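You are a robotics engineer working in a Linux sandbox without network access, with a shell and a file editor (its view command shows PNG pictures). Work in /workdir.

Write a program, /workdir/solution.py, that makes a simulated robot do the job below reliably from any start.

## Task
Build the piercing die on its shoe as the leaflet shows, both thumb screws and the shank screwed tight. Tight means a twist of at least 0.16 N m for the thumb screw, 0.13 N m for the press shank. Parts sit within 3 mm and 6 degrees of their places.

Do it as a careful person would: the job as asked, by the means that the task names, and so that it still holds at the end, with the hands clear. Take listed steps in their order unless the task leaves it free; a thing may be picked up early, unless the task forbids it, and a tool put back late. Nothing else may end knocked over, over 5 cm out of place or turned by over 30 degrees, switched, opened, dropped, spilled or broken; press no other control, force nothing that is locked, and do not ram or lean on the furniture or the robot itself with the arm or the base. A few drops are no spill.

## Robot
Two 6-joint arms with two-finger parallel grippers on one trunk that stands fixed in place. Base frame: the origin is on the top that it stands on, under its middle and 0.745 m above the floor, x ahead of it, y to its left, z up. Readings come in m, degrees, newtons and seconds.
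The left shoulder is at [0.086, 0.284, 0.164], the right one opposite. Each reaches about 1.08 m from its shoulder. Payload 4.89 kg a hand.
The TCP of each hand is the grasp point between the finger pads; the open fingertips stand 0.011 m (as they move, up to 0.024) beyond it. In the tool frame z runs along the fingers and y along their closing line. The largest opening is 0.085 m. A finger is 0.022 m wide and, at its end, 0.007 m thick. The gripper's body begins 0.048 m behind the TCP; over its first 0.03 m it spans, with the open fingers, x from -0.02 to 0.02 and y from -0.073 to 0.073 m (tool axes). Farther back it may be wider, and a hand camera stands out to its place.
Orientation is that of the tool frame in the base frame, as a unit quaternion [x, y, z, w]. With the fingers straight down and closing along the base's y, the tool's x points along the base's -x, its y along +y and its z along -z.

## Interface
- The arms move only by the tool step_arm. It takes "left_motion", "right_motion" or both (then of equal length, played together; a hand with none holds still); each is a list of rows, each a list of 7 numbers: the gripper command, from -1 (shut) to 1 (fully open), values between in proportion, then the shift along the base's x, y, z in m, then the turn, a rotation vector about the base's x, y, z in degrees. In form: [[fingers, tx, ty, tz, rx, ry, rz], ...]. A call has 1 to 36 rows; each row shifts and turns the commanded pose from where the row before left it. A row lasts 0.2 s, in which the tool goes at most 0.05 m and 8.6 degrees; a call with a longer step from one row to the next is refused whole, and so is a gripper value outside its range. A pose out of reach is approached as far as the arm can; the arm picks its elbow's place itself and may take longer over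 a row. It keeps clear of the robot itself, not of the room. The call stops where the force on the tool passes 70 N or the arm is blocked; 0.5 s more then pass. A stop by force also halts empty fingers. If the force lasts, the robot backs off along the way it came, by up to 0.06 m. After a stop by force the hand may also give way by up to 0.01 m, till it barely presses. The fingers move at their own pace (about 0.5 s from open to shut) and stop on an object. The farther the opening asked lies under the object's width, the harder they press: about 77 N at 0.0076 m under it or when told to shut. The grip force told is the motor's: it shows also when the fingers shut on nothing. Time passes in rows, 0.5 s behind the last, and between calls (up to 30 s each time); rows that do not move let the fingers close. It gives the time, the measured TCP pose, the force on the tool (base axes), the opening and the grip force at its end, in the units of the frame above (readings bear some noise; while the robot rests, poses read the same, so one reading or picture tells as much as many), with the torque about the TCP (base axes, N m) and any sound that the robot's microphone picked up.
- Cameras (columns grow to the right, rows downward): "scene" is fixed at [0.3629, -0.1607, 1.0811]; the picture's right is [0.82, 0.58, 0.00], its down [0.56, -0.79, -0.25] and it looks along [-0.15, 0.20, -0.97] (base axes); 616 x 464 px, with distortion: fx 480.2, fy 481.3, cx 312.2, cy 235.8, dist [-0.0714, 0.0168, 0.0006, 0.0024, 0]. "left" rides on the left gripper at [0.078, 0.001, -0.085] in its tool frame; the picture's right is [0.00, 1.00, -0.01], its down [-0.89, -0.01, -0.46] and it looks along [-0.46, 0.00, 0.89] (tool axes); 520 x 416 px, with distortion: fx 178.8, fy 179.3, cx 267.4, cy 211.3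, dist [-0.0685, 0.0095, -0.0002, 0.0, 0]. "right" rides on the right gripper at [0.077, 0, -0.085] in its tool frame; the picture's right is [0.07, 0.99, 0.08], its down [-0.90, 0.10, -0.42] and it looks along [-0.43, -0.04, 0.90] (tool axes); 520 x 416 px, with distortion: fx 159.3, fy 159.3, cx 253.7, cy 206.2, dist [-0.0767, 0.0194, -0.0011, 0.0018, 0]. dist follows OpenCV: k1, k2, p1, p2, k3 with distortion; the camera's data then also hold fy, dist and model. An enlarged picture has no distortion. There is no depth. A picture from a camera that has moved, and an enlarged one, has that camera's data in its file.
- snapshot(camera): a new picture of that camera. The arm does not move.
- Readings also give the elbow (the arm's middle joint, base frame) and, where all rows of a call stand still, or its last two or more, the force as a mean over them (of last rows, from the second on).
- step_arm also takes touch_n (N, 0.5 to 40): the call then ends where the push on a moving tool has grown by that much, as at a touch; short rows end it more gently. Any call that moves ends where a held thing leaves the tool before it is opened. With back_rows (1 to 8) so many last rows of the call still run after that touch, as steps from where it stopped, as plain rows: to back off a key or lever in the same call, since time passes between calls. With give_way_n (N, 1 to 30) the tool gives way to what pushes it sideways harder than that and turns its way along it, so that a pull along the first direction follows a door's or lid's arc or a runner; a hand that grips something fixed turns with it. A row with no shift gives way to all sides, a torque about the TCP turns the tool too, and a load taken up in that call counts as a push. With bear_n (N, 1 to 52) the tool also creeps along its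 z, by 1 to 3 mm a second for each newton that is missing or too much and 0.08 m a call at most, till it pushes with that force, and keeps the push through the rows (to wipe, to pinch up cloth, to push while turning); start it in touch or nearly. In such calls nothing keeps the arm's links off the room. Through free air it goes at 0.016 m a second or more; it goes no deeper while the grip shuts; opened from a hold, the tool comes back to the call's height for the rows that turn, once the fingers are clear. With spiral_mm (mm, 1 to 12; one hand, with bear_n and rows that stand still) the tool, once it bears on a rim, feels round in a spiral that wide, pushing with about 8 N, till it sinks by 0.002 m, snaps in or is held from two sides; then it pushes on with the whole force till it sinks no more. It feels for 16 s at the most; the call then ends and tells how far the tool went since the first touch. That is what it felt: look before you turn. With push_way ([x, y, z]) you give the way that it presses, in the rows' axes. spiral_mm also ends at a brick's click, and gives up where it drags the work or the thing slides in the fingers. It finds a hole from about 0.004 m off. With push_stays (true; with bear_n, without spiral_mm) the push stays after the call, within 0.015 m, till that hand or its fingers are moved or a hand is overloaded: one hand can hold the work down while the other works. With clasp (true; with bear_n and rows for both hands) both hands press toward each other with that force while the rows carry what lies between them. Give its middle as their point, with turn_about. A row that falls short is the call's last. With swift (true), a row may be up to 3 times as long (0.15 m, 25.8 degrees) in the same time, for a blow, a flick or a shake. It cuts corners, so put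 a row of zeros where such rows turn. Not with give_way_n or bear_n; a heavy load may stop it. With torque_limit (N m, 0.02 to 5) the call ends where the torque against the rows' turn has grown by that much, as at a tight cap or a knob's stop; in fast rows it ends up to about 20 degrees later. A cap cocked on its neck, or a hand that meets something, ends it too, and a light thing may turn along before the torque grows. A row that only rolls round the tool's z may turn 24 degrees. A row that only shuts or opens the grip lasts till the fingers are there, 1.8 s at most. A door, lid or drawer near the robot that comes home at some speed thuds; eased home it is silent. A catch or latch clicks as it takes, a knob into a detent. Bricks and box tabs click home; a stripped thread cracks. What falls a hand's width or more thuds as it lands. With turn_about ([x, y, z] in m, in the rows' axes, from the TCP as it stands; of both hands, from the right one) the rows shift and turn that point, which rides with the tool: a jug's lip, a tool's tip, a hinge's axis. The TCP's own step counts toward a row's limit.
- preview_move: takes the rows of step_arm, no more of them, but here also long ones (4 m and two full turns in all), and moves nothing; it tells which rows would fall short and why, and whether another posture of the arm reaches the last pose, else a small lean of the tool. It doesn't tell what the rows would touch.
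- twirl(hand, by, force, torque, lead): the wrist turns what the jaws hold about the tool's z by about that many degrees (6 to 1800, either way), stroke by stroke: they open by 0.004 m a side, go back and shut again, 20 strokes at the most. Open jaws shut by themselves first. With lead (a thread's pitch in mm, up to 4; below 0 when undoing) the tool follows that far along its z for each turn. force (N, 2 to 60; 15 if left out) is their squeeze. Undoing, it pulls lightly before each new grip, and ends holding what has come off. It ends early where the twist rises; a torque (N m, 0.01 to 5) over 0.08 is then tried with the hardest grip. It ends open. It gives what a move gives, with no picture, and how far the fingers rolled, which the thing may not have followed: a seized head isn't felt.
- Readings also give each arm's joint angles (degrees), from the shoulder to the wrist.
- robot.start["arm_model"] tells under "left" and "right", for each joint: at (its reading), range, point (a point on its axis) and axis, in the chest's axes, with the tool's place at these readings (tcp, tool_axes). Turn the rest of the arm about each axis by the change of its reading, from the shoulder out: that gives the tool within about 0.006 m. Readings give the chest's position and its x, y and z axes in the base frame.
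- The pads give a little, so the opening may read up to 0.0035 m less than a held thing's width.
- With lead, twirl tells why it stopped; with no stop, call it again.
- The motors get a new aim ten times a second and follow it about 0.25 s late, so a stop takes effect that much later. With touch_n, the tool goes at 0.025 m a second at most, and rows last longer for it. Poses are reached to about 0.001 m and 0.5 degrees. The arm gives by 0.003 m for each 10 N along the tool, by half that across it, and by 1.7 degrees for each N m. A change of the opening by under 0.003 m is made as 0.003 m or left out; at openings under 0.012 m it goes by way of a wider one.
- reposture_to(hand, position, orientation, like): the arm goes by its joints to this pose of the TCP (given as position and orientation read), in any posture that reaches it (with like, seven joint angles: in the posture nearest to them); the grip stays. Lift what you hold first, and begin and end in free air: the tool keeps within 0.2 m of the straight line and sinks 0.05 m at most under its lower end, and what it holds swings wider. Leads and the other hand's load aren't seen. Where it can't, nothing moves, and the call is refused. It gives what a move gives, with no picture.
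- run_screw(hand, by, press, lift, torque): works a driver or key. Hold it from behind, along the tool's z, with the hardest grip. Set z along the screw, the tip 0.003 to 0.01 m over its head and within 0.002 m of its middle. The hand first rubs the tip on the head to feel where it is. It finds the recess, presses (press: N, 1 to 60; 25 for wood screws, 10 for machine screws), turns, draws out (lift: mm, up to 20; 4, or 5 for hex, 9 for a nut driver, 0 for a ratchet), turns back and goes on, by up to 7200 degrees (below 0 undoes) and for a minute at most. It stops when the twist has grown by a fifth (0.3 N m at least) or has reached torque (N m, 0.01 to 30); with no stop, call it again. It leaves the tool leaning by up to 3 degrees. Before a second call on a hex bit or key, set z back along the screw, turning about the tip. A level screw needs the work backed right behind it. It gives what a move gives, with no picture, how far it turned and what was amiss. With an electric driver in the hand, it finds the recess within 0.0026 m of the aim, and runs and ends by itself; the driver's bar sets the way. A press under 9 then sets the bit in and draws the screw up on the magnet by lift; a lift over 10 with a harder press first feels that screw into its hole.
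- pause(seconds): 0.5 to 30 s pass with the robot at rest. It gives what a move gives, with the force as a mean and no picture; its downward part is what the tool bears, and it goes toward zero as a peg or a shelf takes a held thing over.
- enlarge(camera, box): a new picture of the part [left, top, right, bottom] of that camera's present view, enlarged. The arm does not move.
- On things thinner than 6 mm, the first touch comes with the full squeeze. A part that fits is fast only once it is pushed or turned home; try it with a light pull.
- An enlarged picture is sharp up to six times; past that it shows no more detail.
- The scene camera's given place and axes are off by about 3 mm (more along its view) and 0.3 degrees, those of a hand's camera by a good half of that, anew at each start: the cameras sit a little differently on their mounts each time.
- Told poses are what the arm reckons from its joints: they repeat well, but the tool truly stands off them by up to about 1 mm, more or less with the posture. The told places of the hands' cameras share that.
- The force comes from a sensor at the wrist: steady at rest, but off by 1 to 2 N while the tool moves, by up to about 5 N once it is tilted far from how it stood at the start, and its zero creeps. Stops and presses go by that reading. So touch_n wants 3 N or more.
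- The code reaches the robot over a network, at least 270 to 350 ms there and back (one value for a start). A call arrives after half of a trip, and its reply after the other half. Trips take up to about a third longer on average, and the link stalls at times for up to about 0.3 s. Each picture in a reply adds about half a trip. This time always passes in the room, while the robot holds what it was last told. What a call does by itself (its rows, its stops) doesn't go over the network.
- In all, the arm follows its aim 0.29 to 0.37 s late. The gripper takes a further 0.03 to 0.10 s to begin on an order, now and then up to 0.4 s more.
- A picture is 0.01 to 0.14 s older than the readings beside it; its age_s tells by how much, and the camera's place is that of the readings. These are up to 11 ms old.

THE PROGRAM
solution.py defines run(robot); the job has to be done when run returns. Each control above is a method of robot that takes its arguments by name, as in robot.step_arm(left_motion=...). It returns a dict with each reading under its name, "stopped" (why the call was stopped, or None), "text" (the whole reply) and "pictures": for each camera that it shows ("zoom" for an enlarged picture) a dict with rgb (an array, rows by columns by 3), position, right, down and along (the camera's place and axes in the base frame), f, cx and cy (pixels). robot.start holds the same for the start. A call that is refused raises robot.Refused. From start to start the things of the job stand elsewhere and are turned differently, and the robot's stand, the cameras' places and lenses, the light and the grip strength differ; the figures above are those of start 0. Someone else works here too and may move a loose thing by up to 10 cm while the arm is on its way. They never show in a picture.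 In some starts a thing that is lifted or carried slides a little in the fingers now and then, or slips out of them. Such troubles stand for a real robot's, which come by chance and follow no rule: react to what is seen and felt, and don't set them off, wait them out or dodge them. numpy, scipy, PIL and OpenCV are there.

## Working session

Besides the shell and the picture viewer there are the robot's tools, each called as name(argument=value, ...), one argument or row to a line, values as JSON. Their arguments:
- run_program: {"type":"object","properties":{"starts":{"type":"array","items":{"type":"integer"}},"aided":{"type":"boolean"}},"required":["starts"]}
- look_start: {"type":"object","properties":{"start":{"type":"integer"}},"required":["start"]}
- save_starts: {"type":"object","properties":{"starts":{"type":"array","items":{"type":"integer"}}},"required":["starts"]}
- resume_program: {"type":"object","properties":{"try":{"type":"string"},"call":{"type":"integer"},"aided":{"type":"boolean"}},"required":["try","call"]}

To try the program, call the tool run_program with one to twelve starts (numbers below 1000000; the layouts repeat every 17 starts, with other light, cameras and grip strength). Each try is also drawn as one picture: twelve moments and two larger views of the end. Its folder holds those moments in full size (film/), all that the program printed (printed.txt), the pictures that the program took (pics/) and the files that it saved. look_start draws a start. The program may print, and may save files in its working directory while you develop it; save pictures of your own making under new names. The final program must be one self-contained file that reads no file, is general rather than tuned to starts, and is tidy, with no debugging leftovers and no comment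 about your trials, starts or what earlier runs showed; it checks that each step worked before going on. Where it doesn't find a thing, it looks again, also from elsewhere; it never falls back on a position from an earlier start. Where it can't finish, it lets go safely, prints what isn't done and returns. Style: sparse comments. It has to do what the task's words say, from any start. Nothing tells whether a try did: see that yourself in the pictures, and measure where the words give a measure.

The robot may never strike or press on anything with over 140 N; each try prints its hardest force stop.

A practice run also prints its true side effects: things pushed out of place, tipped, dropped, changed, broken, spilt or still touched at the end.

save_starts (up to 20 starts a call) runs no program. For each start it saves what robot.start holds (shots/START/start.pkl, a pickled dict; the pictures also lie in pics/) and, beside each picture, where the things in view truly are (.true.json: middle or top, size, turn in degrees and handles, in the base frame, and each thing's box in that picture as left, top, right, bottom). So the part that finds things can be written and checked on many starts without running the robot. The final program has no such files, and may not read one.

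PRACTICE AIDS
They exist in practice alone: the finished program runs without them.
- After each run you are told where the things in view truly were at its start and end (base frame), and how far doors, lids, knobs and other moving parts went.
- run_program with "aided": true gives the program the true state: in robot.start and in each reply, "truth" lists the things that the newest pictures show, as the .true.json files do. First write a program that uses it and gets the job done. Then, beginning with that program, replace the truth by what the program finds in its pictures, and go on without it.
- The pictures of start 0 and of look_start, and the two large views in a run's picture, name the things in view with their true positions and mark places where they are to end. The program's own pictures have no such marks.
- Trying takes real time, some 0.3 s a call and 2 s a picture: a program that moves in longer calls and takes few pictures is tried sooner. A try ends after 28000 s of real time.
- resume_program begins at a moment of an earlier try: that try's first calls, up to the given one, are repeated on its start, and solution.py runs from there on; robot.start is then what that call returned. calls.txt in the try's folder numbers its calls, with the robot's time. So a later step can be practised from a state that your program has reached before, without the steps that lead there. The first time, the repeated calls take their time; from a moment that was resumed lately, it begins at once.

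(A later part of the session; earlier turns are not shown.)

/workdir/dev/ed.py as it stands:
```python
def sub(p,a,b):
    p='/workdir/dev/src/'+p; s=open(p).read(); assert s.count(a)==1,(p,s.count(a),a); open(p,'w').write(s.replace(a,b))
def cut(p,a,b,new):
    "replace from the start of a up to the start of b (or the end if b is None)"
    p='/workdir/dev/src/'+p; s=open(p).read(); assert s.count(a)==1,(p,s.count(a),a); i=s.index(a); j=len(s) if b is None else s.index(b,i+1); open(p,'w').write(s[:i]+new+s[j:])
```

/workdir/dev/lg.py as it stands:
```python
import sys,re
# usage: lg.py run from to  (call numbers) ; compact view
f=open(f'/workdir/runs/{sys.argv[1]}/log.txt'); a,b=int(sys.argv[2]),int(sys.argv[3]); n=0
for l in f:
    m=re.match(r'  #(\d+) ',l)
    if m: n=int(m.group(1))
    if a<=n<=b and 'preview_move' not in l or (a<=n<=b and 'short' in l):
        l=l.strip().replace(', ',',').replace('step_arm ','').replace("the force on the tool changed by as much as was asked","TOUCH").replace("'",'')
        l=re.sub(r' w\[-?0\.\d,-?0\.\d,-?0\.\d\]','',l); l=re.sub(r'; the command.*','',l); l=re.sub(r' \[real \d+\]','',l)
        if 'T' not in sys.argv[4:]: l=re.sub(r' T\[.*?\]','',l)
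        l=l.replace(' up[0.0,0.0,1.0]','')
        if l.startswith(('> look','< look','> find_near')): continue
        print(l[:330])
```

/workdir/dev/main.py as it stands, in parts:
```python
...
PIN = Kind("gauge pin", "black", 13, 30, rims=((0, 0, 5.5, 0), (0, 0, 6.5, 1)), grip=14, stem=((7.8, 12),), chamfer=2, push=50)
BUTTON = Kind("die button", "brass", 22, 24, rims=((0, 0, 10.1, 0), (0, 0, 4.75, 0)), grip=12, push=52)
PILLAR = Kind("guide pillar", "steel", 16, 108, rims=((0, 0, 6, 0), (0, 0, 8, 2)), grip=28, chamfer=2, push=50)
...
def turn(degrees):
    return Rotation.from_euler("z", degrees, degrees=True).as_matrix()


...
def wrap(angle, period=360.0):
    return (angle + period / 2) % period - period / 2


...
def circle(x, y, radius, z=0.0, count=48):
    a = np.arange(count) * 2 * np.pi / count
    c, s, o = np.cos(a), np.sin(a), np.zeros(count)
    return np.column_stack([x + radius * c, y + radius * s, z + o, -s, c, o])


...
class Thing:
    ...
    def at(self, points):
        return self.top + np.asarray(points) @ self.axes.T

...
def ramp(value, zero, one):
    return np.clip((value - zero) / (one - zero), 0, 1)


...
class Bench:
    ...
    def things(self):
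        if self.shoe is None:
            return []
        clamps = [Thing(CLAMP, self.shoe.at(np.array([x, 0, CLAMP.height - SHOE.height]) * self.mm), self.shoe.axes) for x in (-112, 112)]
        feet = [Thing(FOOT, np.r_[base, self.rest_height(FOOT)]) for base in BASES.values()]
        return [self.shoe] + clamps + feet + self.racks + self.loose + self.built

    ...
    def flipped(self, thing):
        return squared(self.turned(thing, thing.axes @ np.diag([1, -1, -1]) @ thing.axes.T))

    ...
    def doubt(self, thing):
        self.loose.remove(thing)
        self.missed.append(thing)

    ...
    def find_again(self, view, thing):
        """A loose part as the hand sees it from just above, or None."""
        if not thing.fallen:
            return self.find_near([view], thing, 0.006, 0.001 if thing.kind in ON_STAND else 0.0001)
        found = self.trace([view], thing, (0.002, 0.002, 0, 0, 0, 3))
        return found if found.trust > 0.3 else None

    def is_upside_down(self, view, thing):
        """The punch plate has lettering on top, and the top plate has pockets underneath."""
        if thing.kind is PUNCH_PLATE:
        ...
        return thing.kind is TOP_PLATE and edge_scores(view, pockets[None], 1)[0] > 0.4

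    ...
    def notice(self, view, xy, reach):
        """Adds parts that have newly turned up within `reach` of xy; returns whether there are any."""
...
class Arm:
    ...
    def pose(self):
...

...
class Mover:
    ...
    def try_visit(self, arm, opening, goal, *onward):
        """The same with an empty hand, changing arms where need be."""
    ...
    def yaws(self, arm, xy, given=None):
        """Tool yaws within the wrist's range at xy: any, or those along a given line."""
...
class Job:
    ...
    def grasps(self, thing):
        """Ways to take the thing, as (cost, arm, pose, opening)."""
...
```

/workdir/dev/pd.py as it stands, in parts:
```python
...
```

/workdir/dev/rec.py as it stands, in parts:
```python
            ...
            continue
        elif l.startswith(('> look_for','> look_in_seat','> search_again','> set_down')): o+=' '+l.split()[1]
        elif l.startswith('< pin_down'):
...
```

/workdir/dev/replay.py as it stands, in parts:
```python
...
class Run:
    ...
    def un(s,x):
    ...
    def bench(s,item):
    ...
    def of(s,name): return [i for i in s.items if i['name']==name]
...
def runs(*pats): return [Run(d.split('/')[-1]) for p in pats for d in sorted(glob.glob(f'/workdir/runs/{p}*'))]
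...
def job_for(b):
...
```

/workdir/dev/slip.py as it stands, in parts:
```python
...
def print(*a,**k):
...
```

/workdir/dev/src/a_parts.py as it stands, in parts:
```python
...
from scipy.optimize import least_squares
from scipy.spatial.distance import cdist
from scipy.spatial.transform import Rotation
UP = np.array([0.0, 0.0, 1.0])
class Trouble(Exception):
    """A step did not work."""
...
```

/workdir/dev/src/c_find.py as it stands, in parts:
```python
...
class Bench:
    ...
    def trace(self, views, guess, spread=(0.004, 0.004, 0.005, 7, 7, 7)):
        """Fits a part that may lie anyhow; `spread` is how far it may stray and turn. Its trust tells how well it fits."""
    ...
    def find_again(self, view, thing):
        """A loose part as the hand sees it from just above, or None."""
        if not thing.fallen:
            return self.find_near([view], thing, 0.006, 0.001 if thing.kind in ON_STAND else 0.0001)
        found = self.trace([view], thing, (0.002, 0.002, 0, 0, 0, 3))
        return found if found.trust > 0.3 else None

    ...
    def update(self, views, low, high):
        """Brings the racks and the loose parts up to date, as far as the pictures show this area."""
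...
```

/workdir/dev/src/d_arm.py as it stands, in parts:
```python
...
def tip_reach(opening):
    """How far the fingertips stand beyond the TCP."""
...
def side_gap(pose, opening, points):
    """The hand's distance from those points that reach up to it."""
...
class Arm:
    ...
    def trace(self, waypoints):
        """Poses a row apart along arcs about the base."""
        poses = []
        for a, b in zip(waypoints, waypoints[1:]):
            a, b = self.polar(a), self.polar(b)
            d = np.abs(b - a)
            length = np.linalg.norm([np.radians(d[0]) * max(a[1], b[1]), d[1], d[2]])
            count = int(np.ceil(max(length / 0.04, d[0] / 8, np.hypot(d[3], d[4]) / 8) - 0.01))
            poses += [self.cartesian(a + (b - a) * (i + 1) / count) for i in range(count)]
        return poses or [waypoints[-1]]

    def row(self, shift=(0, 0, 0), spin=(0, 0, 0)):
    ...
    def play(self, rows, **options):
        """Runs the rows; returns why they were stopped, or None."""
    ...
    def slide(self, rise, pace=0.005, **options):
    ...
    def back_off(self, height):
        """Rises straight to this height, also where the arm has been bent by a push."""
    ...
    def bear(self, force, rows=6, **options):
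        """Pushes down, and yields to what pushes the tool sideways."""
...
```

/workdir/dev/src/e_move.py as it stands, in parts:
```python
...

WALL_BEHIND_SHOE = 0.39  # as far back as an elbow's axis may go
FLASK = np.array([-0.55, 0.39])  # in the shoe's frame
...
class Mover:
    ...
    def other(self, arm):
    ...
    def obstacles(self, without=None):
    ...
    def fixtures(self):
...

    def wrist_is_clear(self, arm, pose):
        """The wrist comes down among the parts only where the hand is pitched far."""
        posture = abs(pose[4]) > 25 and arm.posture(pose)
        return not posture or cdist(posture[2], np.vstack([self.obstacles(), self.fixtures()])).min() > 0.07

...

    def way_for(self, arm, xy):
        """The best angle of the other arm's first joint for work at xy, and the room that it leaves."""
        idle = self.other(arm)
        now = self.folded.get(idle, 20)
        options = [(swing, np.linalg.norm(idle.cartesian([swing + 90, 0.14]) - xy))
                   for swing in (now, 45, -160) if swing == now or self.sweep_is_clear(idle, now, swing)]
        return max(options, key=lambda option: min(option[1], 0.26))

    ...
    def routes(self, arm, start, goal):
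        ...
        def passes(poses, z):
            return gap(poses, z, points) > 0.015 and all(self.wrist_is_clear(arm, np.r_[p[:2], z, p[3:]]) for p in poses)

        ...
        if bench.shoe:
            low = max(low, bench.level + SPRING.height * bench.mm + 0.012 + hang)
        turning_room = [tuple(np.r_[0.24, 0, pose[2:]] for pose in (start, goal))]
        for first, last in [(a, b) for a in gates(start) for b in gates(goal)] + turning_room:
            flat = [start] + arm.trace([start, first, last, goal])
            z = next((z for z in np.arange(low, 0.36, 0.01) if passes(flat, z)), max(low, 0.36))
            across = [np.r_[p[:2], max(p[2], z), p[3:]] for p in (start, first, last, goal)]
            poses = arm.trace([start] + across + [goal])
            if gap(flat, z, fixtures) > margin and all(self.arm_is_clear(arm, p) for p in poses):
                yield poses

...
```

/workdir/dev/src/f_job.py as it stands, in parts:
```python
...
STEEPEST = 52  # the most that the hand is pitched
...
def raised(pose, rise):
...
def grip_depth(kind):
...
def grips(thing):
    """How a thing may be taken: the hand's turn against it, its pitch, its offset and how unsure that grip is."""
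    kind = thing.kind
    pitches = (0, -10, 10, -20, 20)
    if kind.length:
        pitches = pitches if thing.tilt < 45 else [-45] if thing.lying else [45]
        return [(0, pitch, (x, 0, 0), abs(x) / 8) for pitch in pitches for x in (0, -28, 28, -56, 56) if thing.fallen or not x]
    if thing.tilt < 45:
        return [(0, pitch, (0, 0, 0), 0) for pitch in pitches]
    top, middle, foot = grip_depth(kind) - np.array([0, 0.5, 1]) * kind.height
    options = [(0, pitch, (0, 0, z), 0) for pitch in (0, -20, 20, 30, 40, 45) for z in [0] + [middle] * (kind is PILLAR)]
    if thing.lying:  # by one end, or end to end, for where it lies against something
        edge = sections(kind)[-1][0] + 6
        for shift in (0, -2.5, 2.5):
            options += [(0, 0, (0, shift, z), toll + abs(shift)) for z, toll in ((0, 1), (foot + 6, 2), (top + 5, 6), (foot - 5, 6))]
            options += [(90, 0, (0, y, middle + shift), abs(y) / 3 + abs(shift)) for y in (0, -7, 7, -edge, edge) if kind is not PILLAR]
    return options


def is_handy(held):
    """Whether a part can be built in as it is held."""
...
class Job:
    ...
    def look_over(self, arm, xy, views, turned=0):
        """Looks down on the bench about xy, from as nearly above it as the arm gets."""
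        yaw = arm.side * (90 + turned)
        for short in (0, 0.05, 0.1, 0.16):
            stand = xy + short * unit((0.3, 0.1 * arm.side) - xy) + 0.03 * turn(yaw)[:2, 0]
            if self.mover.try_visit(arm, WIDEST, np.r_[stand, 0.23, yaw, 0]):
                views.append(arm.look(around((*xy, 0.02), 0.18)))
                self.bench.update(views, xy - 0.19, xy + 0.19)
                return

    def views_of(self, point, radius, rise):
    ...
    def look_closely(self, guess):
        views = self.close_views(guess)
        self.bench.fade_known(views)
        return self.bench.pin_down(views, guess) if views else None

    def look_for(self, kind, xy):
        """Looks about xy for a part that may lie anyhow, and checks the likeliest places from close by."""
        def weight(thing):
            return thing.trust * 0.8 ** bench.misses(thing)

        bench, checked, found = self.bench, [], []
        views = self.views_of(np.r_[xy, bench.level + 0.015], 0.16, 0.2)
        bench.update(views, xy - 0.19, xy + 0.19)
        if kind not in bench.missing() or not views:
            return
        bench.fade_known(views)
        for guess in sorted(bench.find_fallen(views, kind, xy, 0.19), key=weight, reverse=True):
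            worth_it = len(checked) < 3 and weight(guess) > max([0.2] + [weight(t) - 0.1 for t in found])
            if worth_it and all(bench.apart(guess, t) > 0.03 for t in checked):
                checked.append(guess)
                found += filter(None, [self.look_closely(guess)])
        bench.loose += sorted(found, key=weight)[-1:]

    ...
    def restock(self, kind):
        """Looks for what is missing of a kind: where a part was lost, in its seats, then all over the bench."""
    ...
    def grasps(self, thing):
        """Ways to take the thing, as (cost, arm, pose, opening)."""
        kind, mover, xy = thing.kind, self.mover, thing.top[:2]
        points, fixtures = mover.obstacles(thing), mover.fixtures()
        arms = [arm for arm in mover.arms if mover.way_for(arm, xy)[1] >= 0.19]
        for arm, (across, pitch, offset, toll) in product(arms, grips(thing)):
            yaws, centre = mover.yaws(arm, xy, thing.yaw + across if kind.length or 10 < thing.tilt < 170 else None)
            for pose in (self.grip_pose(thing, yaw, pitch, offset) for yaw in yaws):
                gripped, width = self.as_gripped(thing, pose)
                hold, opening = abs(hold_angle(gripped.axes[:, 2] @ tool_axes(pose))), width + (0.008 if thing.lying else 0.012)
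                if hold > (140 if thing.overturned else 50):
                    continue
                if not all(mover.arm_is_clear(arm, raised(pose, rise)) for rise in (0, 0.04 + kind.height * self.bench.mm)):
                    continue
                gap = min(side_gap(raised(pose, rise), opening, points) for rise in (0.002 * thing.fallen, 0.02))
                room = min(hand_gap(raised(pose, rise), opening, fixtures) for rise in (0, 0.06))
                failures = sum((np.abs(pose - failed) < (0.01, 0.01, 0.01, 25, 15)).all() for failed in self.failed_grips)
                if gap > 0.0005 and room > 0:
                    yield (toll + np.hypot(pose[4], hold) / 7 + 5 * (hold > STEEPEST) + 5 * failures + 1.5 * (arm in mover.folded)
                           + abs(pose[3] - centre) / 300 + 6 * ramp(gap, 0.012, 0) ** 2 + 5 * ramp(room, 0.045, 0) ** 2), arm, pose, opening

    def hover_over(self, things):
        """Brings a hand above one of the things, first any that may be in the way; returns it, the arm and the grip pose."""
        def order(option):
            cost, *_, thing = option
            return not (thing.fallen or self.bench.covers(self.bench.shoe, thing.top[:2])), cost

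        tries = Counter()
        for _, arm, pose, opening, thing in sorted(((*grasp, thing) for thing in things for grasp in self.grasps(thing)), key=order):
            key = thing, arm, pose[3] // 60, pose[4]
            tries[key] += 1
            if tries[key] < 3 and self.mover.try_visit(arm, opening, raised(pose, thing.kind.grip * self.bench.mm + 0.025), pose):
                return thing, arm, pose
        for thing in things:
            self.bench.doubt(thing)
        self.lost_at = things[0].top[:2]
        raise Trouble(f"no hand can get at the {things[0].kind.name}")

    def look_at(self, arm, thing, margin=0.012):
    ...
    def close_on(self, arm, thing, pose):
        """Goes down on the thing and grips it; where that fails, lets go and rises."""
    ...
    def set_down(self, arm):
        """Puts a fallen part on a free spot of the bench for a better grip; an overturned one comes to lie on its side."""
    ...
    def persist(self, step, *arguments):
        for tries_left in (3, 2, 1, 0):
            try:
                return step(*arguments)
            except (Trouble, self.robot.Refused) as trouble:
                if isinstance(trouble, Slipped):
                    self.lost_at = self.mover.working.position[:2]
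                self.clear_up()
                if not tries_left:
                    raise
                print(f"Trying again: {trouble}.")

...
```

```bash
cd /workdir && cat > /tmp/e.py <<'EOF'
exec(open('/workdir/dev/ed.py').read())
cut('e_move.py','    def wrist_is_clear(self, arm, pose):','    def way_for(','''    def wrist_room(self, arm, pose):
        """The wrist comes down among the parts only where the hand is pitched far."""
        posture = abs(pose[4]) > 25 and arm.posture(pose)
        return cdist(posture[2], np.vstack([self.obstacles(), self.fixtures()])).min() - 0.066 if posture else 1

    def arm_is_clear(self, arm, pose, spare=0.004):
        posture, shoe = arm.posture(pose), self.bench.shoe
        if posture is None or min(posture[0] - 0.201, self.wrist_room(arm, pose)) < spare:
            return False
        upper = posture[1]
        if shoe is None:
            return upper[-1, 0] > -0.13
        local = shoe.local(upper)
        flask = np.linalg.norm(local[upper[:, 2] < 0.36, :2] - FLASK, axis=1).min() - 0.121
        return min(WALL_BEHIND_SHOE - local[-1, 1], flask) > spare

''')
sub('e_move.py','WALL_BEHIND_SHOE = 0.39 ','WALL_BEHIND_SHOE = 0.394 ')
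sub('e_move.py','all(self.wrist_is_clear(arm, np.r_[p[:2], z, p[3:]]) for p in poses)','all(self.wrist_room(arm, np.r_[p[:2], z, p[3:]]) > 0 for p in poses)')
sub('e_move.py','all(self.arm_is_clear(arm, p) for p in poses)','all(self.arm_is_clear(arm, p, 0) for p in poses)')
EOF
python3 /tmp/e.py; cat > dev/z7.py <<'EOF'
exec(open('/workdir/dev/replay.py').read())
seen=set()
for R in runs('023','022','020','015'):
    lay=int(R.name.split('start')[1])%17
    if lay in seen or not R.of('find_held'): continue
    seen.add(lay); b=R.bench(R.of('find_held')[0]); b.missed=[]; J=job_for(b); m=J.mover
    for t in list(b.loose):
        if t.kind not in (BUTTON,PIN,PILLAR): b.loose=[x for x in b.loose if x.kind not in (BUTTON,PIN,PILLAR)]
        o=[]
        for arm in m.arms:
            m.folded={m.other(arm):20}
            for g in J.grasps(t):
                if g[1] is arm: o.append((round(g[0],1),arm.name[0],int(g[2][4]),not m.arm_is_clear(arm,np.r_[g[2][:2],0.17,g[2][3:]])))
        o.sort()
        if not o or o[0][3] or o[0][0]>5: print(lay,t.kind.name,(t.top[:2]*1e3).round(),*['%.1f%s%d%s'%(*x[:3],'C'*x[3]) for x in o[:1]+[x for x in o if not x[3]][:1]])
print(sorted(seen))
EOF
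python3 dev/z7.py
```

```text
11 punch plate [  97. -143.] 0.2r0C 2.2l10
11 stripper plate [  24. -156.] 2.1r10C 2.7l10
15 die button [  39. -143.]
12 top plate [ 22. 173.] 2.2l0C 2.8l10
[0, 1, 2, 3, 4, 5, 6, 7, 8, 9, 10, 11, 12, 13, 14, 15, 16]
```

```bash
cd /workdir && cat > /tmp/e.py <<'EOF'
exec(open('/workdir/dev/ed.py').read())
cut('f_job.py','                failures = sum((np.abs(pose - failed)','    def hover_over(','''                if gap > 0.0005 and room > 0:
                    failures = sum((np.abs(pose - failed) < (0.01, 0.01, 0.01, 25, 15)).all() for failed in self.failed_grips)
                    cramped = not mover.arm_is_clear(arm, np.r_[pose[:2], 0.17, pose[3:]])
                    cost = toll + np.hypot(pose[4], hold) / 7 + abs(pose[3] - centre) / 300 + 1.5 * (arm in mover.folded)
                    cost += 5 * (failures + int(cramped) + (hold > STEEPEST) + ramp(room, 0.045, 0) ** 2) + 6 * ramp(gap, 0.012, 0) ** 2
                    yield cost, arm, pose, opening

''')
EOF
python3 /tmp/e.py; python3 dev/lg.py 023_start159 337 366 | grep -v "n2 g" | cut -c1-220 | head -48
```

```text
#337 l n9 g35.7 d[-95.9,6.7,106.5] w[-0.3,0.2,-8.5]  -> t707 p[213.6,84.7,166.8] y-44 lean[-0.1,-0.1] F[0.9,-0.3,0.4] o35.7/0 heard: thud
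TRUTH spacer ring [0.257,0.052,0.009] yaw -147.0 tilt 145 [-0.007,0.025]
DROP spacer ring
! insert TROUBLE ring
! fit_part TROUBLE ring
> clear_up
#339 l n3 g43.7 d[0.0,0.0,33.3]  -> t710 p[213.3,85.0,199.7] y-44 lean[-0.1,-0.1] F[1.4,0.6,0.3] o43.7/0
PRINT Trying again: ring.
> fit_part seat(spacer ring 68.4 0)
#341 enlarge  {camera: left,box: [131,14,403,232]} ->  PIC58
#343 l n13 g85.0 d[-35.0,-0.5,-0.1] w[-0.3,0.2,-90.0]  -> t717 p[196.5,66.6,210.6] y-134 lean[-0.3,0.1] F[1.4,-0.1,0.3] o85.1/0
#344 enlarge  {camera: left,box: [132,12,405,231]} ->  PIC59
#346 l n24 g85.0 d[34.5,36.1,-0.5] w[-0.1,-0.2,180.1]  -> t724 p[230.9,102.6,209.8] y46 lean[0.0,-0.1] F[1.1,0.0,0.7] o85.1/0
#347 enlarge  {camera: left,box: [132,13,405,232]} ->  PIC60
> update [PIC58,PIC59,PIC60] [ 0.0236 -0.1053] [0.4036 0.2747]
< update None
< loose 2 11 plate(128,-173:105) plate(48,254:92) plate(56,-242:84) spring(174,196:107) spring(158,263:104) ring(263,52:57) punch(264,190:109) shank(300,305:108) screw(320,244:106) punch(313,186:105) screw(269,249:105)
> pick spacer ring
> hover_over [<spacer ring [263.1,52.0,12.8] yaw0.0>]
#349 l n7 g36.5 d[32.2,-50.6,-148.5] w[0.1,0.0,-38.6]  -> t731 p[263.3,52.2,61.7] y7 lean[0.3,0.3] F[0.9,0.4,0.8] o36.3/0
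< hover_over [<spacer ring [263.1,52.0,12.8] yaw0.0>,left,[0.2631 0.052  0.0256 7.4925 0.    ]]
#350 enlarge  {camera: left,box: [208,164,318,252]} ->  PIC61
> find_again PIC61 <spacer ring [263.1,52.0,12.8] yaw0.0>
< find_near <spacer ring [258.2,52.6,12.8] yaw-0.0 up[0.0,-0.0,1.0]>
< find_again <spacer ring [258.2,52.6,12.8] yaw-0.0 up[0.0,-0.0,1.0]>
> notice PIC61 [0.2582 0.0526] 0.05
< notice False
> close_on left <spacer ring [258.2,52.6,12.8] yaw-0.0 up[0.0,-0.0,1.0]> [0.2582 0.0526 0.0256 7.4925 0.    ]
#357 l n7 g36.5 d[0.0,0.0,-19.6] {touch_n: 6} -> t743 p[258.3,53.2,25.6] y7 lean[-0.1,-0.1] F[0.8,0.4,1.1] o36.3/0
TRUTH spacer ring [0.257,0.053,0.008] yaw -156.0 tilt 150 [-0.007,0.023]
< close_on True
#359 l n6 g15.5 d[0.0,0.0,35.0]  -> t748 p[257.9,52.7,59.9] y7 lean[-0.2,-0.1] F[0.8,-0.5,0.0] o23.7/61
TRUTH spacer ring [0.256,0.053,0.043] yaw -156.0 tilt 150 [0.027,0.058]
< pick left
> insert left seat(spacer ring 68.4 0) <spacer ring [184.3,91.4,44.1] yaw96.9>
TRUTH spacer ring [0.257,0.053,0.043] yaw -156.0 tilt 150 [0.028,0.058]
#361 l n13 g15.5 d[-73.5,38.6,110.3] w[0.0,-0.2,-64.2]  -> t752 p[184.6,91.4,170.4] y-56 lean[-0.1,-0.1] F[1.2,-0.7,0.4] o23.7/61
TRUTH spacer ring [0.184,0.092,0.153] yaw 140.0 tilt 150 [0.138,0.168]
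#362 enlarge  {camera: left,box: [211,192,315,276]} ->  PIC62
> find_held PIC62 tool <spacer ring [0.2,-0.0,12.8] yaw-0.0 up[0.0,0.0,-1.0]> 0.07
< find_held <spacer ring [0.2,-0.0,12.8] yaw-0.0 up[0.0,0.0,-1.0]>
TRUTH spacer ring [0.183,0.093,0.127] yaw 140.0 tilt 150 [0.112,0.142]
TRUTH spacer ring [0.184,0.092,0.127] yaw 140.0 tilt 150 [0.112,0.142]
#365 l n36 g15.5 d[0.0,0.0,-70.4] {touch_n: 7} -> t758 p[185.1,90.5,137.3] y-57 lean[-0.1,-0.1] F[1.2,-0.1,1.6] o23.7/60 stopped in row 7 (left hand): TOUCH
TRUTH spacer ring [0.185,0.091,0.12] yaw 140.0 tilt 150 [0.105,0.135]
#366 l n8 g15.5 d[-0.0,-0.0,0.0] {bear_n: 12,push_way: [0,0,-1]} -> t761 p[185.0,90.6,137.2] y-57 lean[0.2,-0.4] F[0.9,0.3,11.4] o23.7/60
TRUTH spacer ring [0.184,0.092,0.12] yaw 140.0 tilt 150 [0.105,0.135]
```

```bash
cd /workdir && cat > /tmp/e.py <<'EOF'
exec(open('/workdir/dev/ed.py').read())
sub('f_job.py','abs(x) / 8) for pitch in pitches for x in (0, -28, 28, -56, 56) if thing.fallen or not x]','abs(x) / 5) for pitch in pitches for x in (0, -28, 28, -50, 50)]')
sub('f_job.py','''        bench.update(views, xy - 0.19, xy + 0.19)
        if kind not in''','''        bench.update(views, xy - 0.19, xy + 0.19)
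        bench.loose = [t for t in bench.loose if t.kind is not kind or t.fallen or t.trust > 0.72]
        if kind not in''')
sub('c_find.py','''        found = self.trace([view], thing, (0.002, 0.002, 0, 0, 0, 3))''','''        if thing.kind.length and thing.lying:  # just stood on its end
            return thing
        found = self.trace([view], thing, (0.002, 0.002, 0, 0, 0, 3))''')
EOF
python3 /tmp/e.py; python3 dev/pd.py 023_163:680 023_164:515 023_160:455; python3 dev/lg.py 023_start160 392 405 | grep -v "n2 g" | cut -c1-200 | head -24; python3 dev/lg.py 023_start157 84 92 | grep -v "n2 g" | cut -c1-160 | head -14
```

```text
#392 r n16 g54.7 d[-244.7,-89.0,399.7]  -> t823 p[164.1,-239.0,699.5] y20 lean[0.2,0.0] F[-0.1,0.5,0.3] o55.1/0
#393 r n24 g54.7 d[-208.6,-361.6,0.5] w[0.2,0.1,-179.9]  -> t829 p[-44.4,-600.5,700.0] y-160 lean[0.2,-0.1] F[-0.2,0.5,0.8] o55.1/0
#394 l n24 g39.4 d[208.4,-361.2,-0.1] w[-0.0,0.0,-179.9]  -> t835 p[164.5,239.5,700.0] y-20 lean[0.1,-0.1] F[1.7,0.8,-0.2] o39.6/0
#395 l n16 g39.4 d[219.5,-118.4,-400.0] w[0.1,0.1,-4.9]  -> t839 p[383.0,120.7,300.2] y-25 lean[0.0,0.1] F[1.5,0.4,-0.7] o39.6/0
#397 l n17 g54.7 d[-404.8,-228.9,-228.0] w[35.6,23.6,-63.5]  -> t844 p[-21.6,-108.2,72.6] y-89 lean[-1.2,40.4] F[-1.3,1.1,-1.8] o54.4/0
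< hover_over [<punch plate [-20.5,-155.6,9.1] yaw-88.4 up[0.0,0.0,-1.0] F1.00>,left,[ -0.0218  -0.1082   0.0334 -88.38    45.    ]]
#398 enlarge  {camera: left,box: [136,167,447,416]} ->  PIC59
> find_again PIC59 <punch plate [-20.5,-155.6,9.1] yaw-88.4 up[0.0,0.0,-1.0] F1.00>
< find_again <punch plate [-19.6,-156.6,9.1] yaw-87.8 up[0.0,0.0,-1.0] F0.52>
> close_on left <punch plate [-19.6,-156.6,9.1] yaw-87.8 up[0.0,0.0,-1.0] F0.52> [ -0.0215  -0.1092   0.0334 -87.7902  45.    ]
#400 l n8 g54.7 d[0.0,0.0,-21.5] {touch_n: 6} -> t849 p[-21.5,-109.0,33.4] y-88 lean[-1.4,40.6] F[-0.6,1.1,-2.4] o54.4/0
< close_on True
#402 l n6 g33.7 d[0.0,0.0,35.0]  -> t853 p[-21.1,-109.2,68.0] y-88 lean[-1.4,40.7] F[-0.9,-0.8,-6.6] o43.3/32
TRUTH punch plate [-0.019,-0.154,0.032] yaw -88.0 tilt 17 [0.003,0.062]
> set_down left
TRUTH punch plate [-0.019,-0.154,0.033] yaw -88.0 tilt 17 [0.003,0.062]
#404 l n19 g33.7 d[314.9,168.0,-0.8] w[-90.0,-6.1,3.5]  -> t857 p[210.9,-19.9,166.9] y-86 lean[1.0,-14.5] F[1.7,0.5,-0.2] o33.7/0 stopped in row 12 (left hand): the held thing left the tool
TRUTH spacer ring [0.158,-0.081,0.031] yaw 54.0 tilt 0 [0.022,0.039]
TRUTH gauge pin [0.114,-0.018,0.024] yaw 117.0 tilt 0 [0.009,0.038]
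TRUTH punch plate [0.036,-0.066,0.021] yaw -144.0 tilt 5 [0.009,0.033]
! set_down TROUBLE the punch plate slipped out of the fingers
! pick TROUBLE the punch plate slipped out of the fingers
! fit_part TROUBLE the punch plate slipped out of the fingers
> clear_up
#85 l n12 g33.4 d[229.3,175.2,-163.1] w[-0.2,-0.0,18.7]  -> t192 p[279.3,-64.2,66.8] y-71 lean[-0.1,-0.1] F[-0.5,-0.1,0.3] o33.2/0
TRUTH die button [0.33,-0.07,0.007] yaw 98.0 tilt 0 [-0.005,0.019]
< hover_over [<die button [278.5,-64.4,18.1] yaw0.0>,left,[  0.2785  -0.0644   0.0302 -71.1188   0.    ]]
#86 enlarge  {camera: left,box: [206,172,332,273]} ->  PIC18
> find_again PIC18 <die button [278.5,-64.4,18.1] yaw0.0>
< find_near None
< find_again None
#88 l n7 g85.0 d[-0.8,-30.2,163.2] w[0.1,-0.1,-19.0]  -> t196 p[278.1,-94.7,230.8] y-90 lean[0.4,-0.1] F[-0.2,-0.4,-0.4] o85.3/0
#89 enlarge  {camera: left,box: [101,0,419,254]} ->  PIC19
> update [PIC19] [ 0.0885 -0.2544] [0.4685 0.1256]
< update None
< loose 2 19 plate(125,-171:101) plate(16,-192:91) plate(44,179:89) button(291,16:111) ring(231,60:106) spring(146,240:103) ring(264,-17:101) button(329,-70:96)
> hover_over [<die button [291.8,16.8,18.1] yaw0.0>,<die button [329.5,-70.0,18.1] yaw0.0>]
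#91 l n7 g33.4 d[51.4,24.7,-163.9] w[0.1,0.4,2.5]  -> t202 p[329.5,-70.1,66.6] y-87 lean[-0.1,0.2] F[-0.9,-0.4,0.4] o33.5/0
```

View /workdir/dev/t.png

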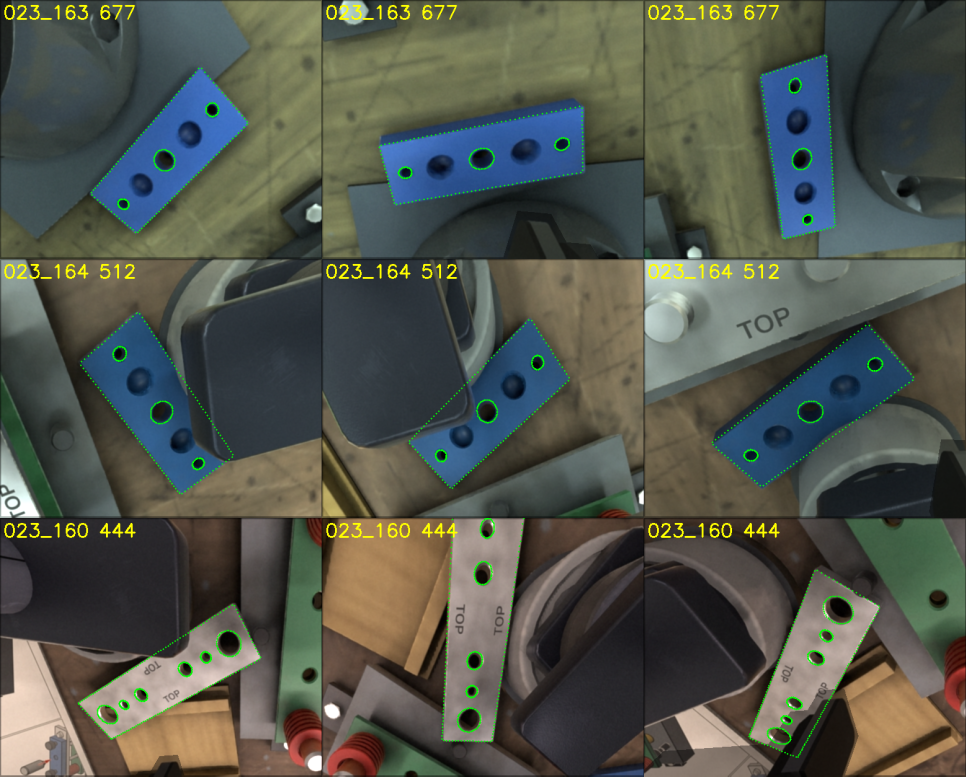

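```bash
cd /workdir && grep -n "cramped\|just stood\|trust > 0.72" dev/src/*.py | cut -c1-120; python3 dev/lg.py 023_start160 459 478 | grep -v "n2 g" | cut -c1-200 | head -30; sed -n '/def hover_over/,/def look_at/p;/def pick/,/# ---- placing/p;/def set_down/,/def check_grip/p' dev/src/f_job.py
```

```text
dev/src/c_find.py:403:        if thing.kind.length and thing.lying:  # just stood on its end
dev/src/f_job.py:225:        bench.loose = [t for t in bench.loose if t.kind is not kind or t.fallen or t.trust > 0.72]
dev/src/f_job.py:300:                    cramped = not mover.arm_is_clear(arm, np.r_[pose[:2], 0.17, pose[3:]])
dev/src/f_job.py:302:                    cost += 5 * (failures + int(cramped) + (hold > STEEPEST) + ramp(room, 0.045, 0)
#459 enlarge  {camera: right,box: [166,129,382,303]} ->  PIC72
> find_again PIC72 <punch plate [35.6,-67.3,26.1] yaw36.0 up[-0.07,-0.02,1.0] F0.72>
< find_again <punch plate [35.5,-66.8,26.1] yaw35.6 up[-0.07,-0.02,1.0] F0.86>
> close_on right <punch plate [35.5,-66.8,26.1] yaw35.6 up[-0.07,-0.02,1.0] F0.86> [ -0.0114  -0.1007   0.0366  35.6109 -10.    ]
#463 r n8 g54.7 d[0.0,0.0,-22.3] {touch_n: 6} -> t972 p[-11.3,-100.5,36.1] y36 lean[8.0,5.7] F[-0.3,-0.1,0.5] o55.1/0
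< close_on True
#465 r n6 g33.7 d[0.0,0.0,35.0]  -> t976 p[-11.0,-101.0,71.3] y36 lean[8.3,6.0] F[0.2,-0.6,-4.1] o43.3/31
TRUTH punch plate [0.036,-0.067,0.042] yaw -145.0 tilt 10 [0.022,0.062]
> set_down right
#467 r n19 g33.7 d[312.5,83.8,-16.6] w[-4.0,1.7,60.1]  -> t982 p[301.6,-17.2,55.3] y96 lean[-0.3,5.1] F[0.4,0.3,-0.8] o43.3/30
TRUTH guide pillar [0.158,-0.08,0.049] yaw -96.0 tilt 2 [-0.004,0.103]
TRUTH die spring [0.159,-0.08,0.066] yaw -157.0 tilt 0 [0.047,0.085]
TRUTH guide pillar [0.144,0.053,0.049] yaw 101.0 tilt 1 [-0.004,0.102]
TRUTH stripper plate [0.151,-0.014,0.043] yaw -84.0 tilt 0 [0.039,0.047]
TRUTH punch plate [0.304,-0.036,0.028] yaw 96.0 tilt 157 [-0.01,0.067]
#468 r n23 g33.7 d[0.0,0.0,-45.0] {touch_n: 5} -> t987 p[301.0,-17.4,13.1] y96 lean[-0.4,5.6] F[-0.3,-0.1,1.4] o43.3/31 stopped in row 23 (right hand): TOUCH
TRUTH punch plate [0.304,-0.037,-0.004] yaw 96.0 tilt 180 [-0.01,0.001]
#469 r n1 g33.7 d[0.0,0.0,1.0]  -> t989 p[300.9,-17.6,13.1] y96 lean[-0.4,5.7] F[1.0,-0.6,-1.4] o43.3/30
TRUTH punch plate [0.304,-0.038,-0.004] yaw 96.0 tilt 180 [-0.01,0.001]
TRUTH punch plate [0.304,-0.037,-0.005] yaw 95.0 tilt 180 [-0.01,0.0]
#471 r n6 g53.3 d[0.0,0.0,60.7]  -> t992 p[301.2,-17.5,75.1] y96 lean[-0.4,5.7] F[-1.0,0.1,0.1] o52.9/0
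> hover_over [<punch plate [295.8,39.5,0.4] yaw95.8 up[0.0,-0.0,1.0] F1.00>]
#473 r n4 g54.7 d[-5.4,57.0,-22.4] w[-5.7,-0.4,0.2]  -> t995 p[295.8,39.9,52.8] y96 lean[0.2,-0.1] F[0.2,0.2,0.2] o55.9/0
< hover_over [<punch plate [295.8,39.5,0.4] yaw95.8 up[0.0,-0.0,1.0] F1.00>,right,[ 0.2958  0.0395  0.014  95.7735  0.    ]]
#474 enlarge  {camera: right,box: [111,47,420,294]} ->  PIC73
> find_again PIC73 <punch plate [295.8,39.5,0.4] yaw95.8 up[0.0,-0.0,1.0] F1.00>
< find_again None
#476 r n8 g85.0 d[16.8,18.1,152.8] w[0.1,0.2,-47.8]  -> t999 p[312.1,58.0,204.7] y48 lean[-0.2,0.2] F[-0.2,-0.3,0.0] o84.7/0
#477 enlarge  {camera: right,box: [151,40,392,232]} ->  PIC74
TRUTH die spring [0.144,0.053,0.066] yaw 28.0 tilt 0 [0.047,0.085]
    def hover_over(self, things):
        """Brings a hand above one of the things, first any that may be in the way; returns it, the arm and the grip pose."""
        def order(option):
            cost, *_, thing = option
            return not (thing.fallen or self.bench.covers(self.bench.shoe, thing.top[:2])), cost

        tries = Counter()
        for _, arm, pose, opening, thing in sorted(((*grasp, thing) for thing in things for grasp in self.grasps(thing)), key=order):
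            key = thing, arm, pose[3] // 60, pose[4]
            tries[key] += 1
            if tries[key] < 3 and self.mover.try_visit(arm, opening, raised(pose, thing.kind.grip * self.bench.mm + 0.025), pose):
                return thing, arm, pose
        for thing in things:
            self.bench.doubt(thing)
        self.lost_at = things[0].top[:2]
        raise Trouble(f"no hand can get at the {things[0].kind.name}")

    def look_at(self, arm, thing, margin=0.012):
    def pick(self, kind):
        """Takes up a part of this kind so that it can be held upright; returns the arm that holds it."""
        bench = self.bench
        for _ in range(8):
            thing, arm, pose = self.hover_over(self.restock(kind))
            view = self.look_at(arm, thing, 0.035)
            found = bench.find_again(view, thing)
            if found and not thing.fallen and bench.notice(view, found.top[:2], 0.05):
                continue
            self.lost_at = thing.top[:2]
            if found and found.tilt < 45 and bench.is_upside_down(view, found):
                bench.loose[bench.loose.index(thing)] = replace(bench.flipped(found), fallen=True)
            elif found and self.close_on(arm, found, np.r_[found.at(thing.local(pose[:3])), pose[3] + wrap(found.yaw - thing.yaw), pose[4]]):
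                bench.loose.remove(thing)
                arm.slide(0.035, 0.006)
                if is_handy(arm.held):
                    return arm
                self.set_down(arm)
            else:
                bench.doubt(thing)
                self.failed_grips += [pose] * bool(found)
                if not thing.fallen:
                    self.look_over(arm, thing.top[:2], [])
        raise Trouble(f"no {kind.name} could be picked up")

    # ---- placing
    def set_down(self, arm):
        """Puts a fallen part on a free spot of the bench for a better grip; an overturned one comes to lie on its side."""
        bench, held, points = self.bench, arm.held, self.mover.obstacles()
        spots = bench.shoe.at([(x, y, 0) for x in np.arange(-0.16, 0.17, 0.02) for y in (-0.11, -0.13, -0.15)])[:, :2]
        span = np.linspace(-0.4, 0.4, 5)[:, None] * held.kind.length * bench.mm * bench.shoe.axes[:2, 0]
        xy = max(spots, key=lambda spot: cdist(spot + span, points[:, :2]).min())
        hold, opening = hold_angle(held.axes[:, 2]), min(arm.opening + 0.01, WIDEST)
        pitch = max(hold - np.copysign(90, hold) * self.taken.overturned, -50 if held.kind.length else -25)

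        def laid(yaw):
            axes = tool_axes([0, 0, 0, yaw, pitch])
            thing = Thing(held.kind, axes @ held.top, axes @ held.axes, fallen=True)
            shift = np.r_[xy - bench.middle(thing)[:2], bench.level - bench.skin(thing)[:, 2].min()]
            return np.r_[shift, yaw, pitch], squared(replace(thing, top=thing.top + shift))

        def toll(yaw):
            thing = laid(yaw)[1]
            return min((grasp[0] for grasp in self.grasps(thing)), default=30) / 3 if thing.lying else 0

        target = Thing(held.kind, np.r_[xy, bench.level], bench.shoe.axes)
        pose, thing = laid(self.go_above(arm, target, lambda yaw: laid(yaw)[0], opening, 0.04, toll))
        arm.slide(-0.045, 0.002, touch_n=5)
        arm.slide(0.001)
        arm.jaws(opening)
        arm.back_off(pose[2] + 0.06)
        self.lost_at = xy
        bench.loose += filter(None, [thing if thing.kind.length else self.look_closely(thing)])

    def check_grip(self, arm, doubt):
```

```bash
cd /workdir && for r in runs/023_start15[89] runs/023_start16[0-4] runs/020_start12[2-5]; do echo -n "${r: -3}: "; grep -E "d\[0.0, 0.0, 35.0\]" $r/log.txt | grep -oE " o[0-9.]+/[0-9]+" | sed 's/ o//;s/\.[0-9]//' | tr '\n' ' '; echo; done
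```

```text
158: 21/86 21/86 12/63 12/58 12/61 12/70 15/73 15/66 24/86 24/86 43/73 31/85 30/85 30/85 43/73 43/79 43/77 13/58 13/56 43/75 23/85 23/84 24/70 24/70 
159: 10/0 21/61 21/61 21/61 12/45 12/41 12/42 15/50 15/46 24/61 23/61 23/61 23/61 43/54 43/50 31/61 31/50 31/50 43/51 13/49 13/39 13/48 43/54 43/56 43/55 43/55 43/56 23/60 23/61 23/61 24/61 23/61 24/61 
160: 21/34 21/34 12/26 12/29 12/29 15/27 15/25 24/34 24/35 24/28 43/29 31/34 31/28 30/34 43/32 43/31 43/30 
161: 11/0 20/46 20/60 12/41 12/43 12/46 12/40 14/51 14/49 23/59 22/59 22/59 40/49 29/49 29/59 28/58 41/55 
162: 19/60 19/61 19/62 12/50 12/56 12/60 14/54 14/54 14/64 22/76 22/75 40/63 40/64 29/76 28/68 40/67 
163: 20/89 20/71 12/57 12/65 11/67 12/67 14/76 14/61 22/87 22/87 22/87 40/78 28/70 28/88 29/88 40/77 12/64 12/58 12/74 12/70 40/81 
164: 21/72 21/71 12/64 12/64 12/64 15/62 15/56 24/70 23/64 42/61 29/55 30/71 41/62 42/59 13/59 13/59 42/63 
122: 20/72 20/72 12/60 12/61 12/61 14/69 14/68 22/64 22/64 40/68 28/63 29/72 40/70 12/56 12/69 40/74 22/63 22/64 22/72 
123: 20/94 21/94 12/66 12/65 12/68 15/80 15/75 23/93 23/94 42/79 29/93 30/93 42/76 13/71 13/59 42/84 22/92 23/91 23/93 
125: 21/45 21/46 12/35 12/40 12/31 15/36 15/34 23/46 24/46 43/39 31/46 31/46 43/38 13/32 13/37 43/45 23/37 23/46 24/46 
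```

```bash
cd /workdir && cat > /tmp/e.py <<'EOF'
exec(open('/workdir/dev/ed.py').read())
cut('f_job.py','''    if kind.length:
        pitches = pitches if''','''    top, middle, foot =''','''    if thing.tilt < 45:
        return [(0, pitch, (x, 0, 0), abs(x) / 4) for pitch in (0, -10, 10, -20, 20) for x in [0] + [-28, 28] * bool(kind.length)]
    if kind.length:
        return [(0, -45 if thing.lying else 45, (0, 0, 0), 0)]
''')
sub('f_job.py','''    pitches = (0, -10, 10, -20, 20)
''','')
sub('f_job.py','''        for thing in things:
            self.bench.doubt(thing)
        self.lost_at = things[0].top[:2]
        raise Trouble(f"no hand can get at the {things[0].kind.name}")
''','''        self.lost_at = things[0].top[:2]
        self.bench.doubt(things[0])
        if things[0].trust > 0.5:
            self.drag_out(things[0])
        raise Trouble(f"no hand can get at the {things[0].kind.name}")

    def drag_out(self, thing):
        """Draws a part into the open, with the shut fingertips on top of it."""
        mover, kind, mm = self.mover, thing.kind, self.bench.mm
        skin, points = self.bench.skin(thing), np.vstack([mover.obstacles(), mover.fixtures()])
        walls = KDTree(points[points[:, 2] > skin[:, 2].min() + 0.012, :2])
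        ways = circle(0, 0, 0.04, count=24)[:, :3] * [1, 0.3 if thing.lying else 1, 0] @ turn(thing.yaw).T  # sideways it would roll
        way = max(ways, key=lambda way: sum(np.minimum(walls.query((skin + share * way)[:, :2])[0], 0.04).mean() for share in (0.3, 1)))
        options = []
        for arm, x in product(mover.arms, {0, -0.4 * kind.length, 0.4 * kind.length}):
            xy = thing.at(np.array([x, 0, -grip_depth(kind)]) * mm)[:2]
            z = skin[np.linalg.norm(skin[:, :2] - xy, axis=1) < 0.018, 2].max() + tip_reach(0)
            for pose in (np.r_[xy, z, yaw, 0] for yaw in mover.yaws(arm, xy)[0][::2]):
                options.append((min(side_gap(pose + np.r_[shift, 0, 0], 0, points) for shift in (0 * way, way, 0.03 * UP)), arm, pose))
        for gap, arm, pose in sorted(options, key=lambda option: -option[0]):
            if gap > 0 and mover.try_visit(arm, 0.0, raised(pose, 0.025), pose, pose + np.r_[way, 0, 0]):
                arm.slide(-0.035, 0.002, touch_n=6)
                arm.bear(20 if kind.length else 8)
                arm.play([arm.row(way / 12)] * 12, bear_n=20 if kind.length else 8)
                arm.back_off(pose[2] + 0.03)
                return
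''')
sub('a_parts.py','from scipy.spatial.distance import cdist','from scipy.spatial import KDTree\nfrom scipy.spatial.distance import cdist')
cut('f_job.py','''        bench = self.bench
        for _ in range(8):''','''            else:
                bench.doubt(thing)''','''        bench, laid = self.bench, None
        for _ in range(10):
            thing, arm, pose = self.hover_over(self.restock(kind))
            view = self.look_at(arm, thing, 0.035)
            found = bench.find_again(view, thing)
            if found and not thing.fallen and bench.notice(view, found.top[:2], 0.05):
                continue
            self.lost_at = thing.top[:2]
            upside_down = found and found.tilt < 45 and bench.is_upside_down(view, found)
            if upside_down and thing is laid:  # it has room there to be turned over, by way of its end
                bench.loose[bench.loose.index(thing)] = bench.flipped(found)
            elif found and self.close_on(arm, found, np.r_[found.at(thing.local(pose[:3])), pose[3] + wrap(found.yaw - thing.yaw), pose[4]]):
                bench.loose.remove(thing)
                arm.slide(0.035, 0.006)
                if is_handy(arm.held) and not upside_down:
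                    return arm
                laid = self.set_down(arm)
''')
sub('f_job.py','''        bench.loose += filter(None, [thing if thing.kind.length else self.look_closely(thing)])
''','''        bench.loose += filter(None, [thing if thing.kind.length else self.look_closely(thing)])
        return thing
''')
sub('f_job.py','''        bench.loose += sorted(found, key=weight)[-1:]''','''        bench.loose += sorted((t for t in found if weight(t) > 0.33), key=weight)[-1:]''')
sub('f_job.py','for tries_left in (3, 2, 1, 0):','for tries_left in range(5, -1, -1):')
sub('d_arm.py','''            count = int(np.ceil(max(length / 0.04, d[0] / 8, np.hypot(d[3], d[4]) / 8) - 0.01))''','''            count = int(np.ceil(max(length / (0.02 if self.held else 0.04), d[0] / 8, np.hypot(d[3], d[4]) / 8) - 0.01))''')
EOF
python3 /tmp/e.py; sed -i 's/set_down$/set_down drag_out/' dev/hook_job.txt; sed -i "s/'> set_down'))/'> set_down','> drag_out'))/" dev/rec.py; cat > /tmp/d.py <<'EOF'
exec(open('/workdir/dev/replay.py').read())
for s in sys.argv[1:]:
    r,c=s.split(':'); R=Run(r.replace('_','_start')); it=[i for i in R.of('pin_down') if i['call']<=int(c)][-1]
    b=R.bench(it); t=R.un(it['result']); J=job_for(b); n=[0]
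    def tv(arm,o,g,p,q):
        ok=J.mover.way_for(arm,g[:2])[1]>=0.19 and J.mover.arm_is_clear(arm,g); n[0]+=ok
        if ok and n[0]<3: print(s,arm.name,p*[1e3,1e3,1e3,1,1],(q-p)[:2]*1e3)
    J.mover.try_visit=tv; J.drag_out(t); print(n)
EOF
python3 /tmp/d.py 023_163:680 023_164:515 023_160:455 022_153:378 022_155:456
```

```text
023_163:680 right [ 37.71 302.03  33.8   71.08   0.  ] [-25.18 -31.08]
023_163:680 right [ 37.71 302.03  33.8   91.08   0.  ] [-25.18 -31.08]
[np.int64(8)]
023_164:515 left [  44.28   68.69   36.74 -120.16    0.  ] [-16.55  36.41]
023_164:515 right [ 44.28  68.69  36.74 225.94   0.  ] [-16.55  36.41]
[np.int64(3)]
023_160:455 right [ -18.4  -106.87   46.2    89.53    0.  ] [-16.25 -36.55]
023_160:455 right [ -18.4  -106.87   46.2    69.53    0.  ] [-16.25 -36.55]
[np.int64(19)]
022_153:378 left [ 111.68  -27.69   62.71 -196.12    0.  ] [-21.31 -33.85]
022_153:378 right [111.68 -27.69  62.71 172.7    0.  ] [-21.31 -33.85]
[np.int64(36)]
022_155:456 right [ 239.22 -199.3    41.63  112.8     0.  ] [-27.93  26.88]
022_155:456 right [ 239.22 -199.3    41.63   92.8     0.  ] [-27.93  26.88]
[np.int64(32)]
```

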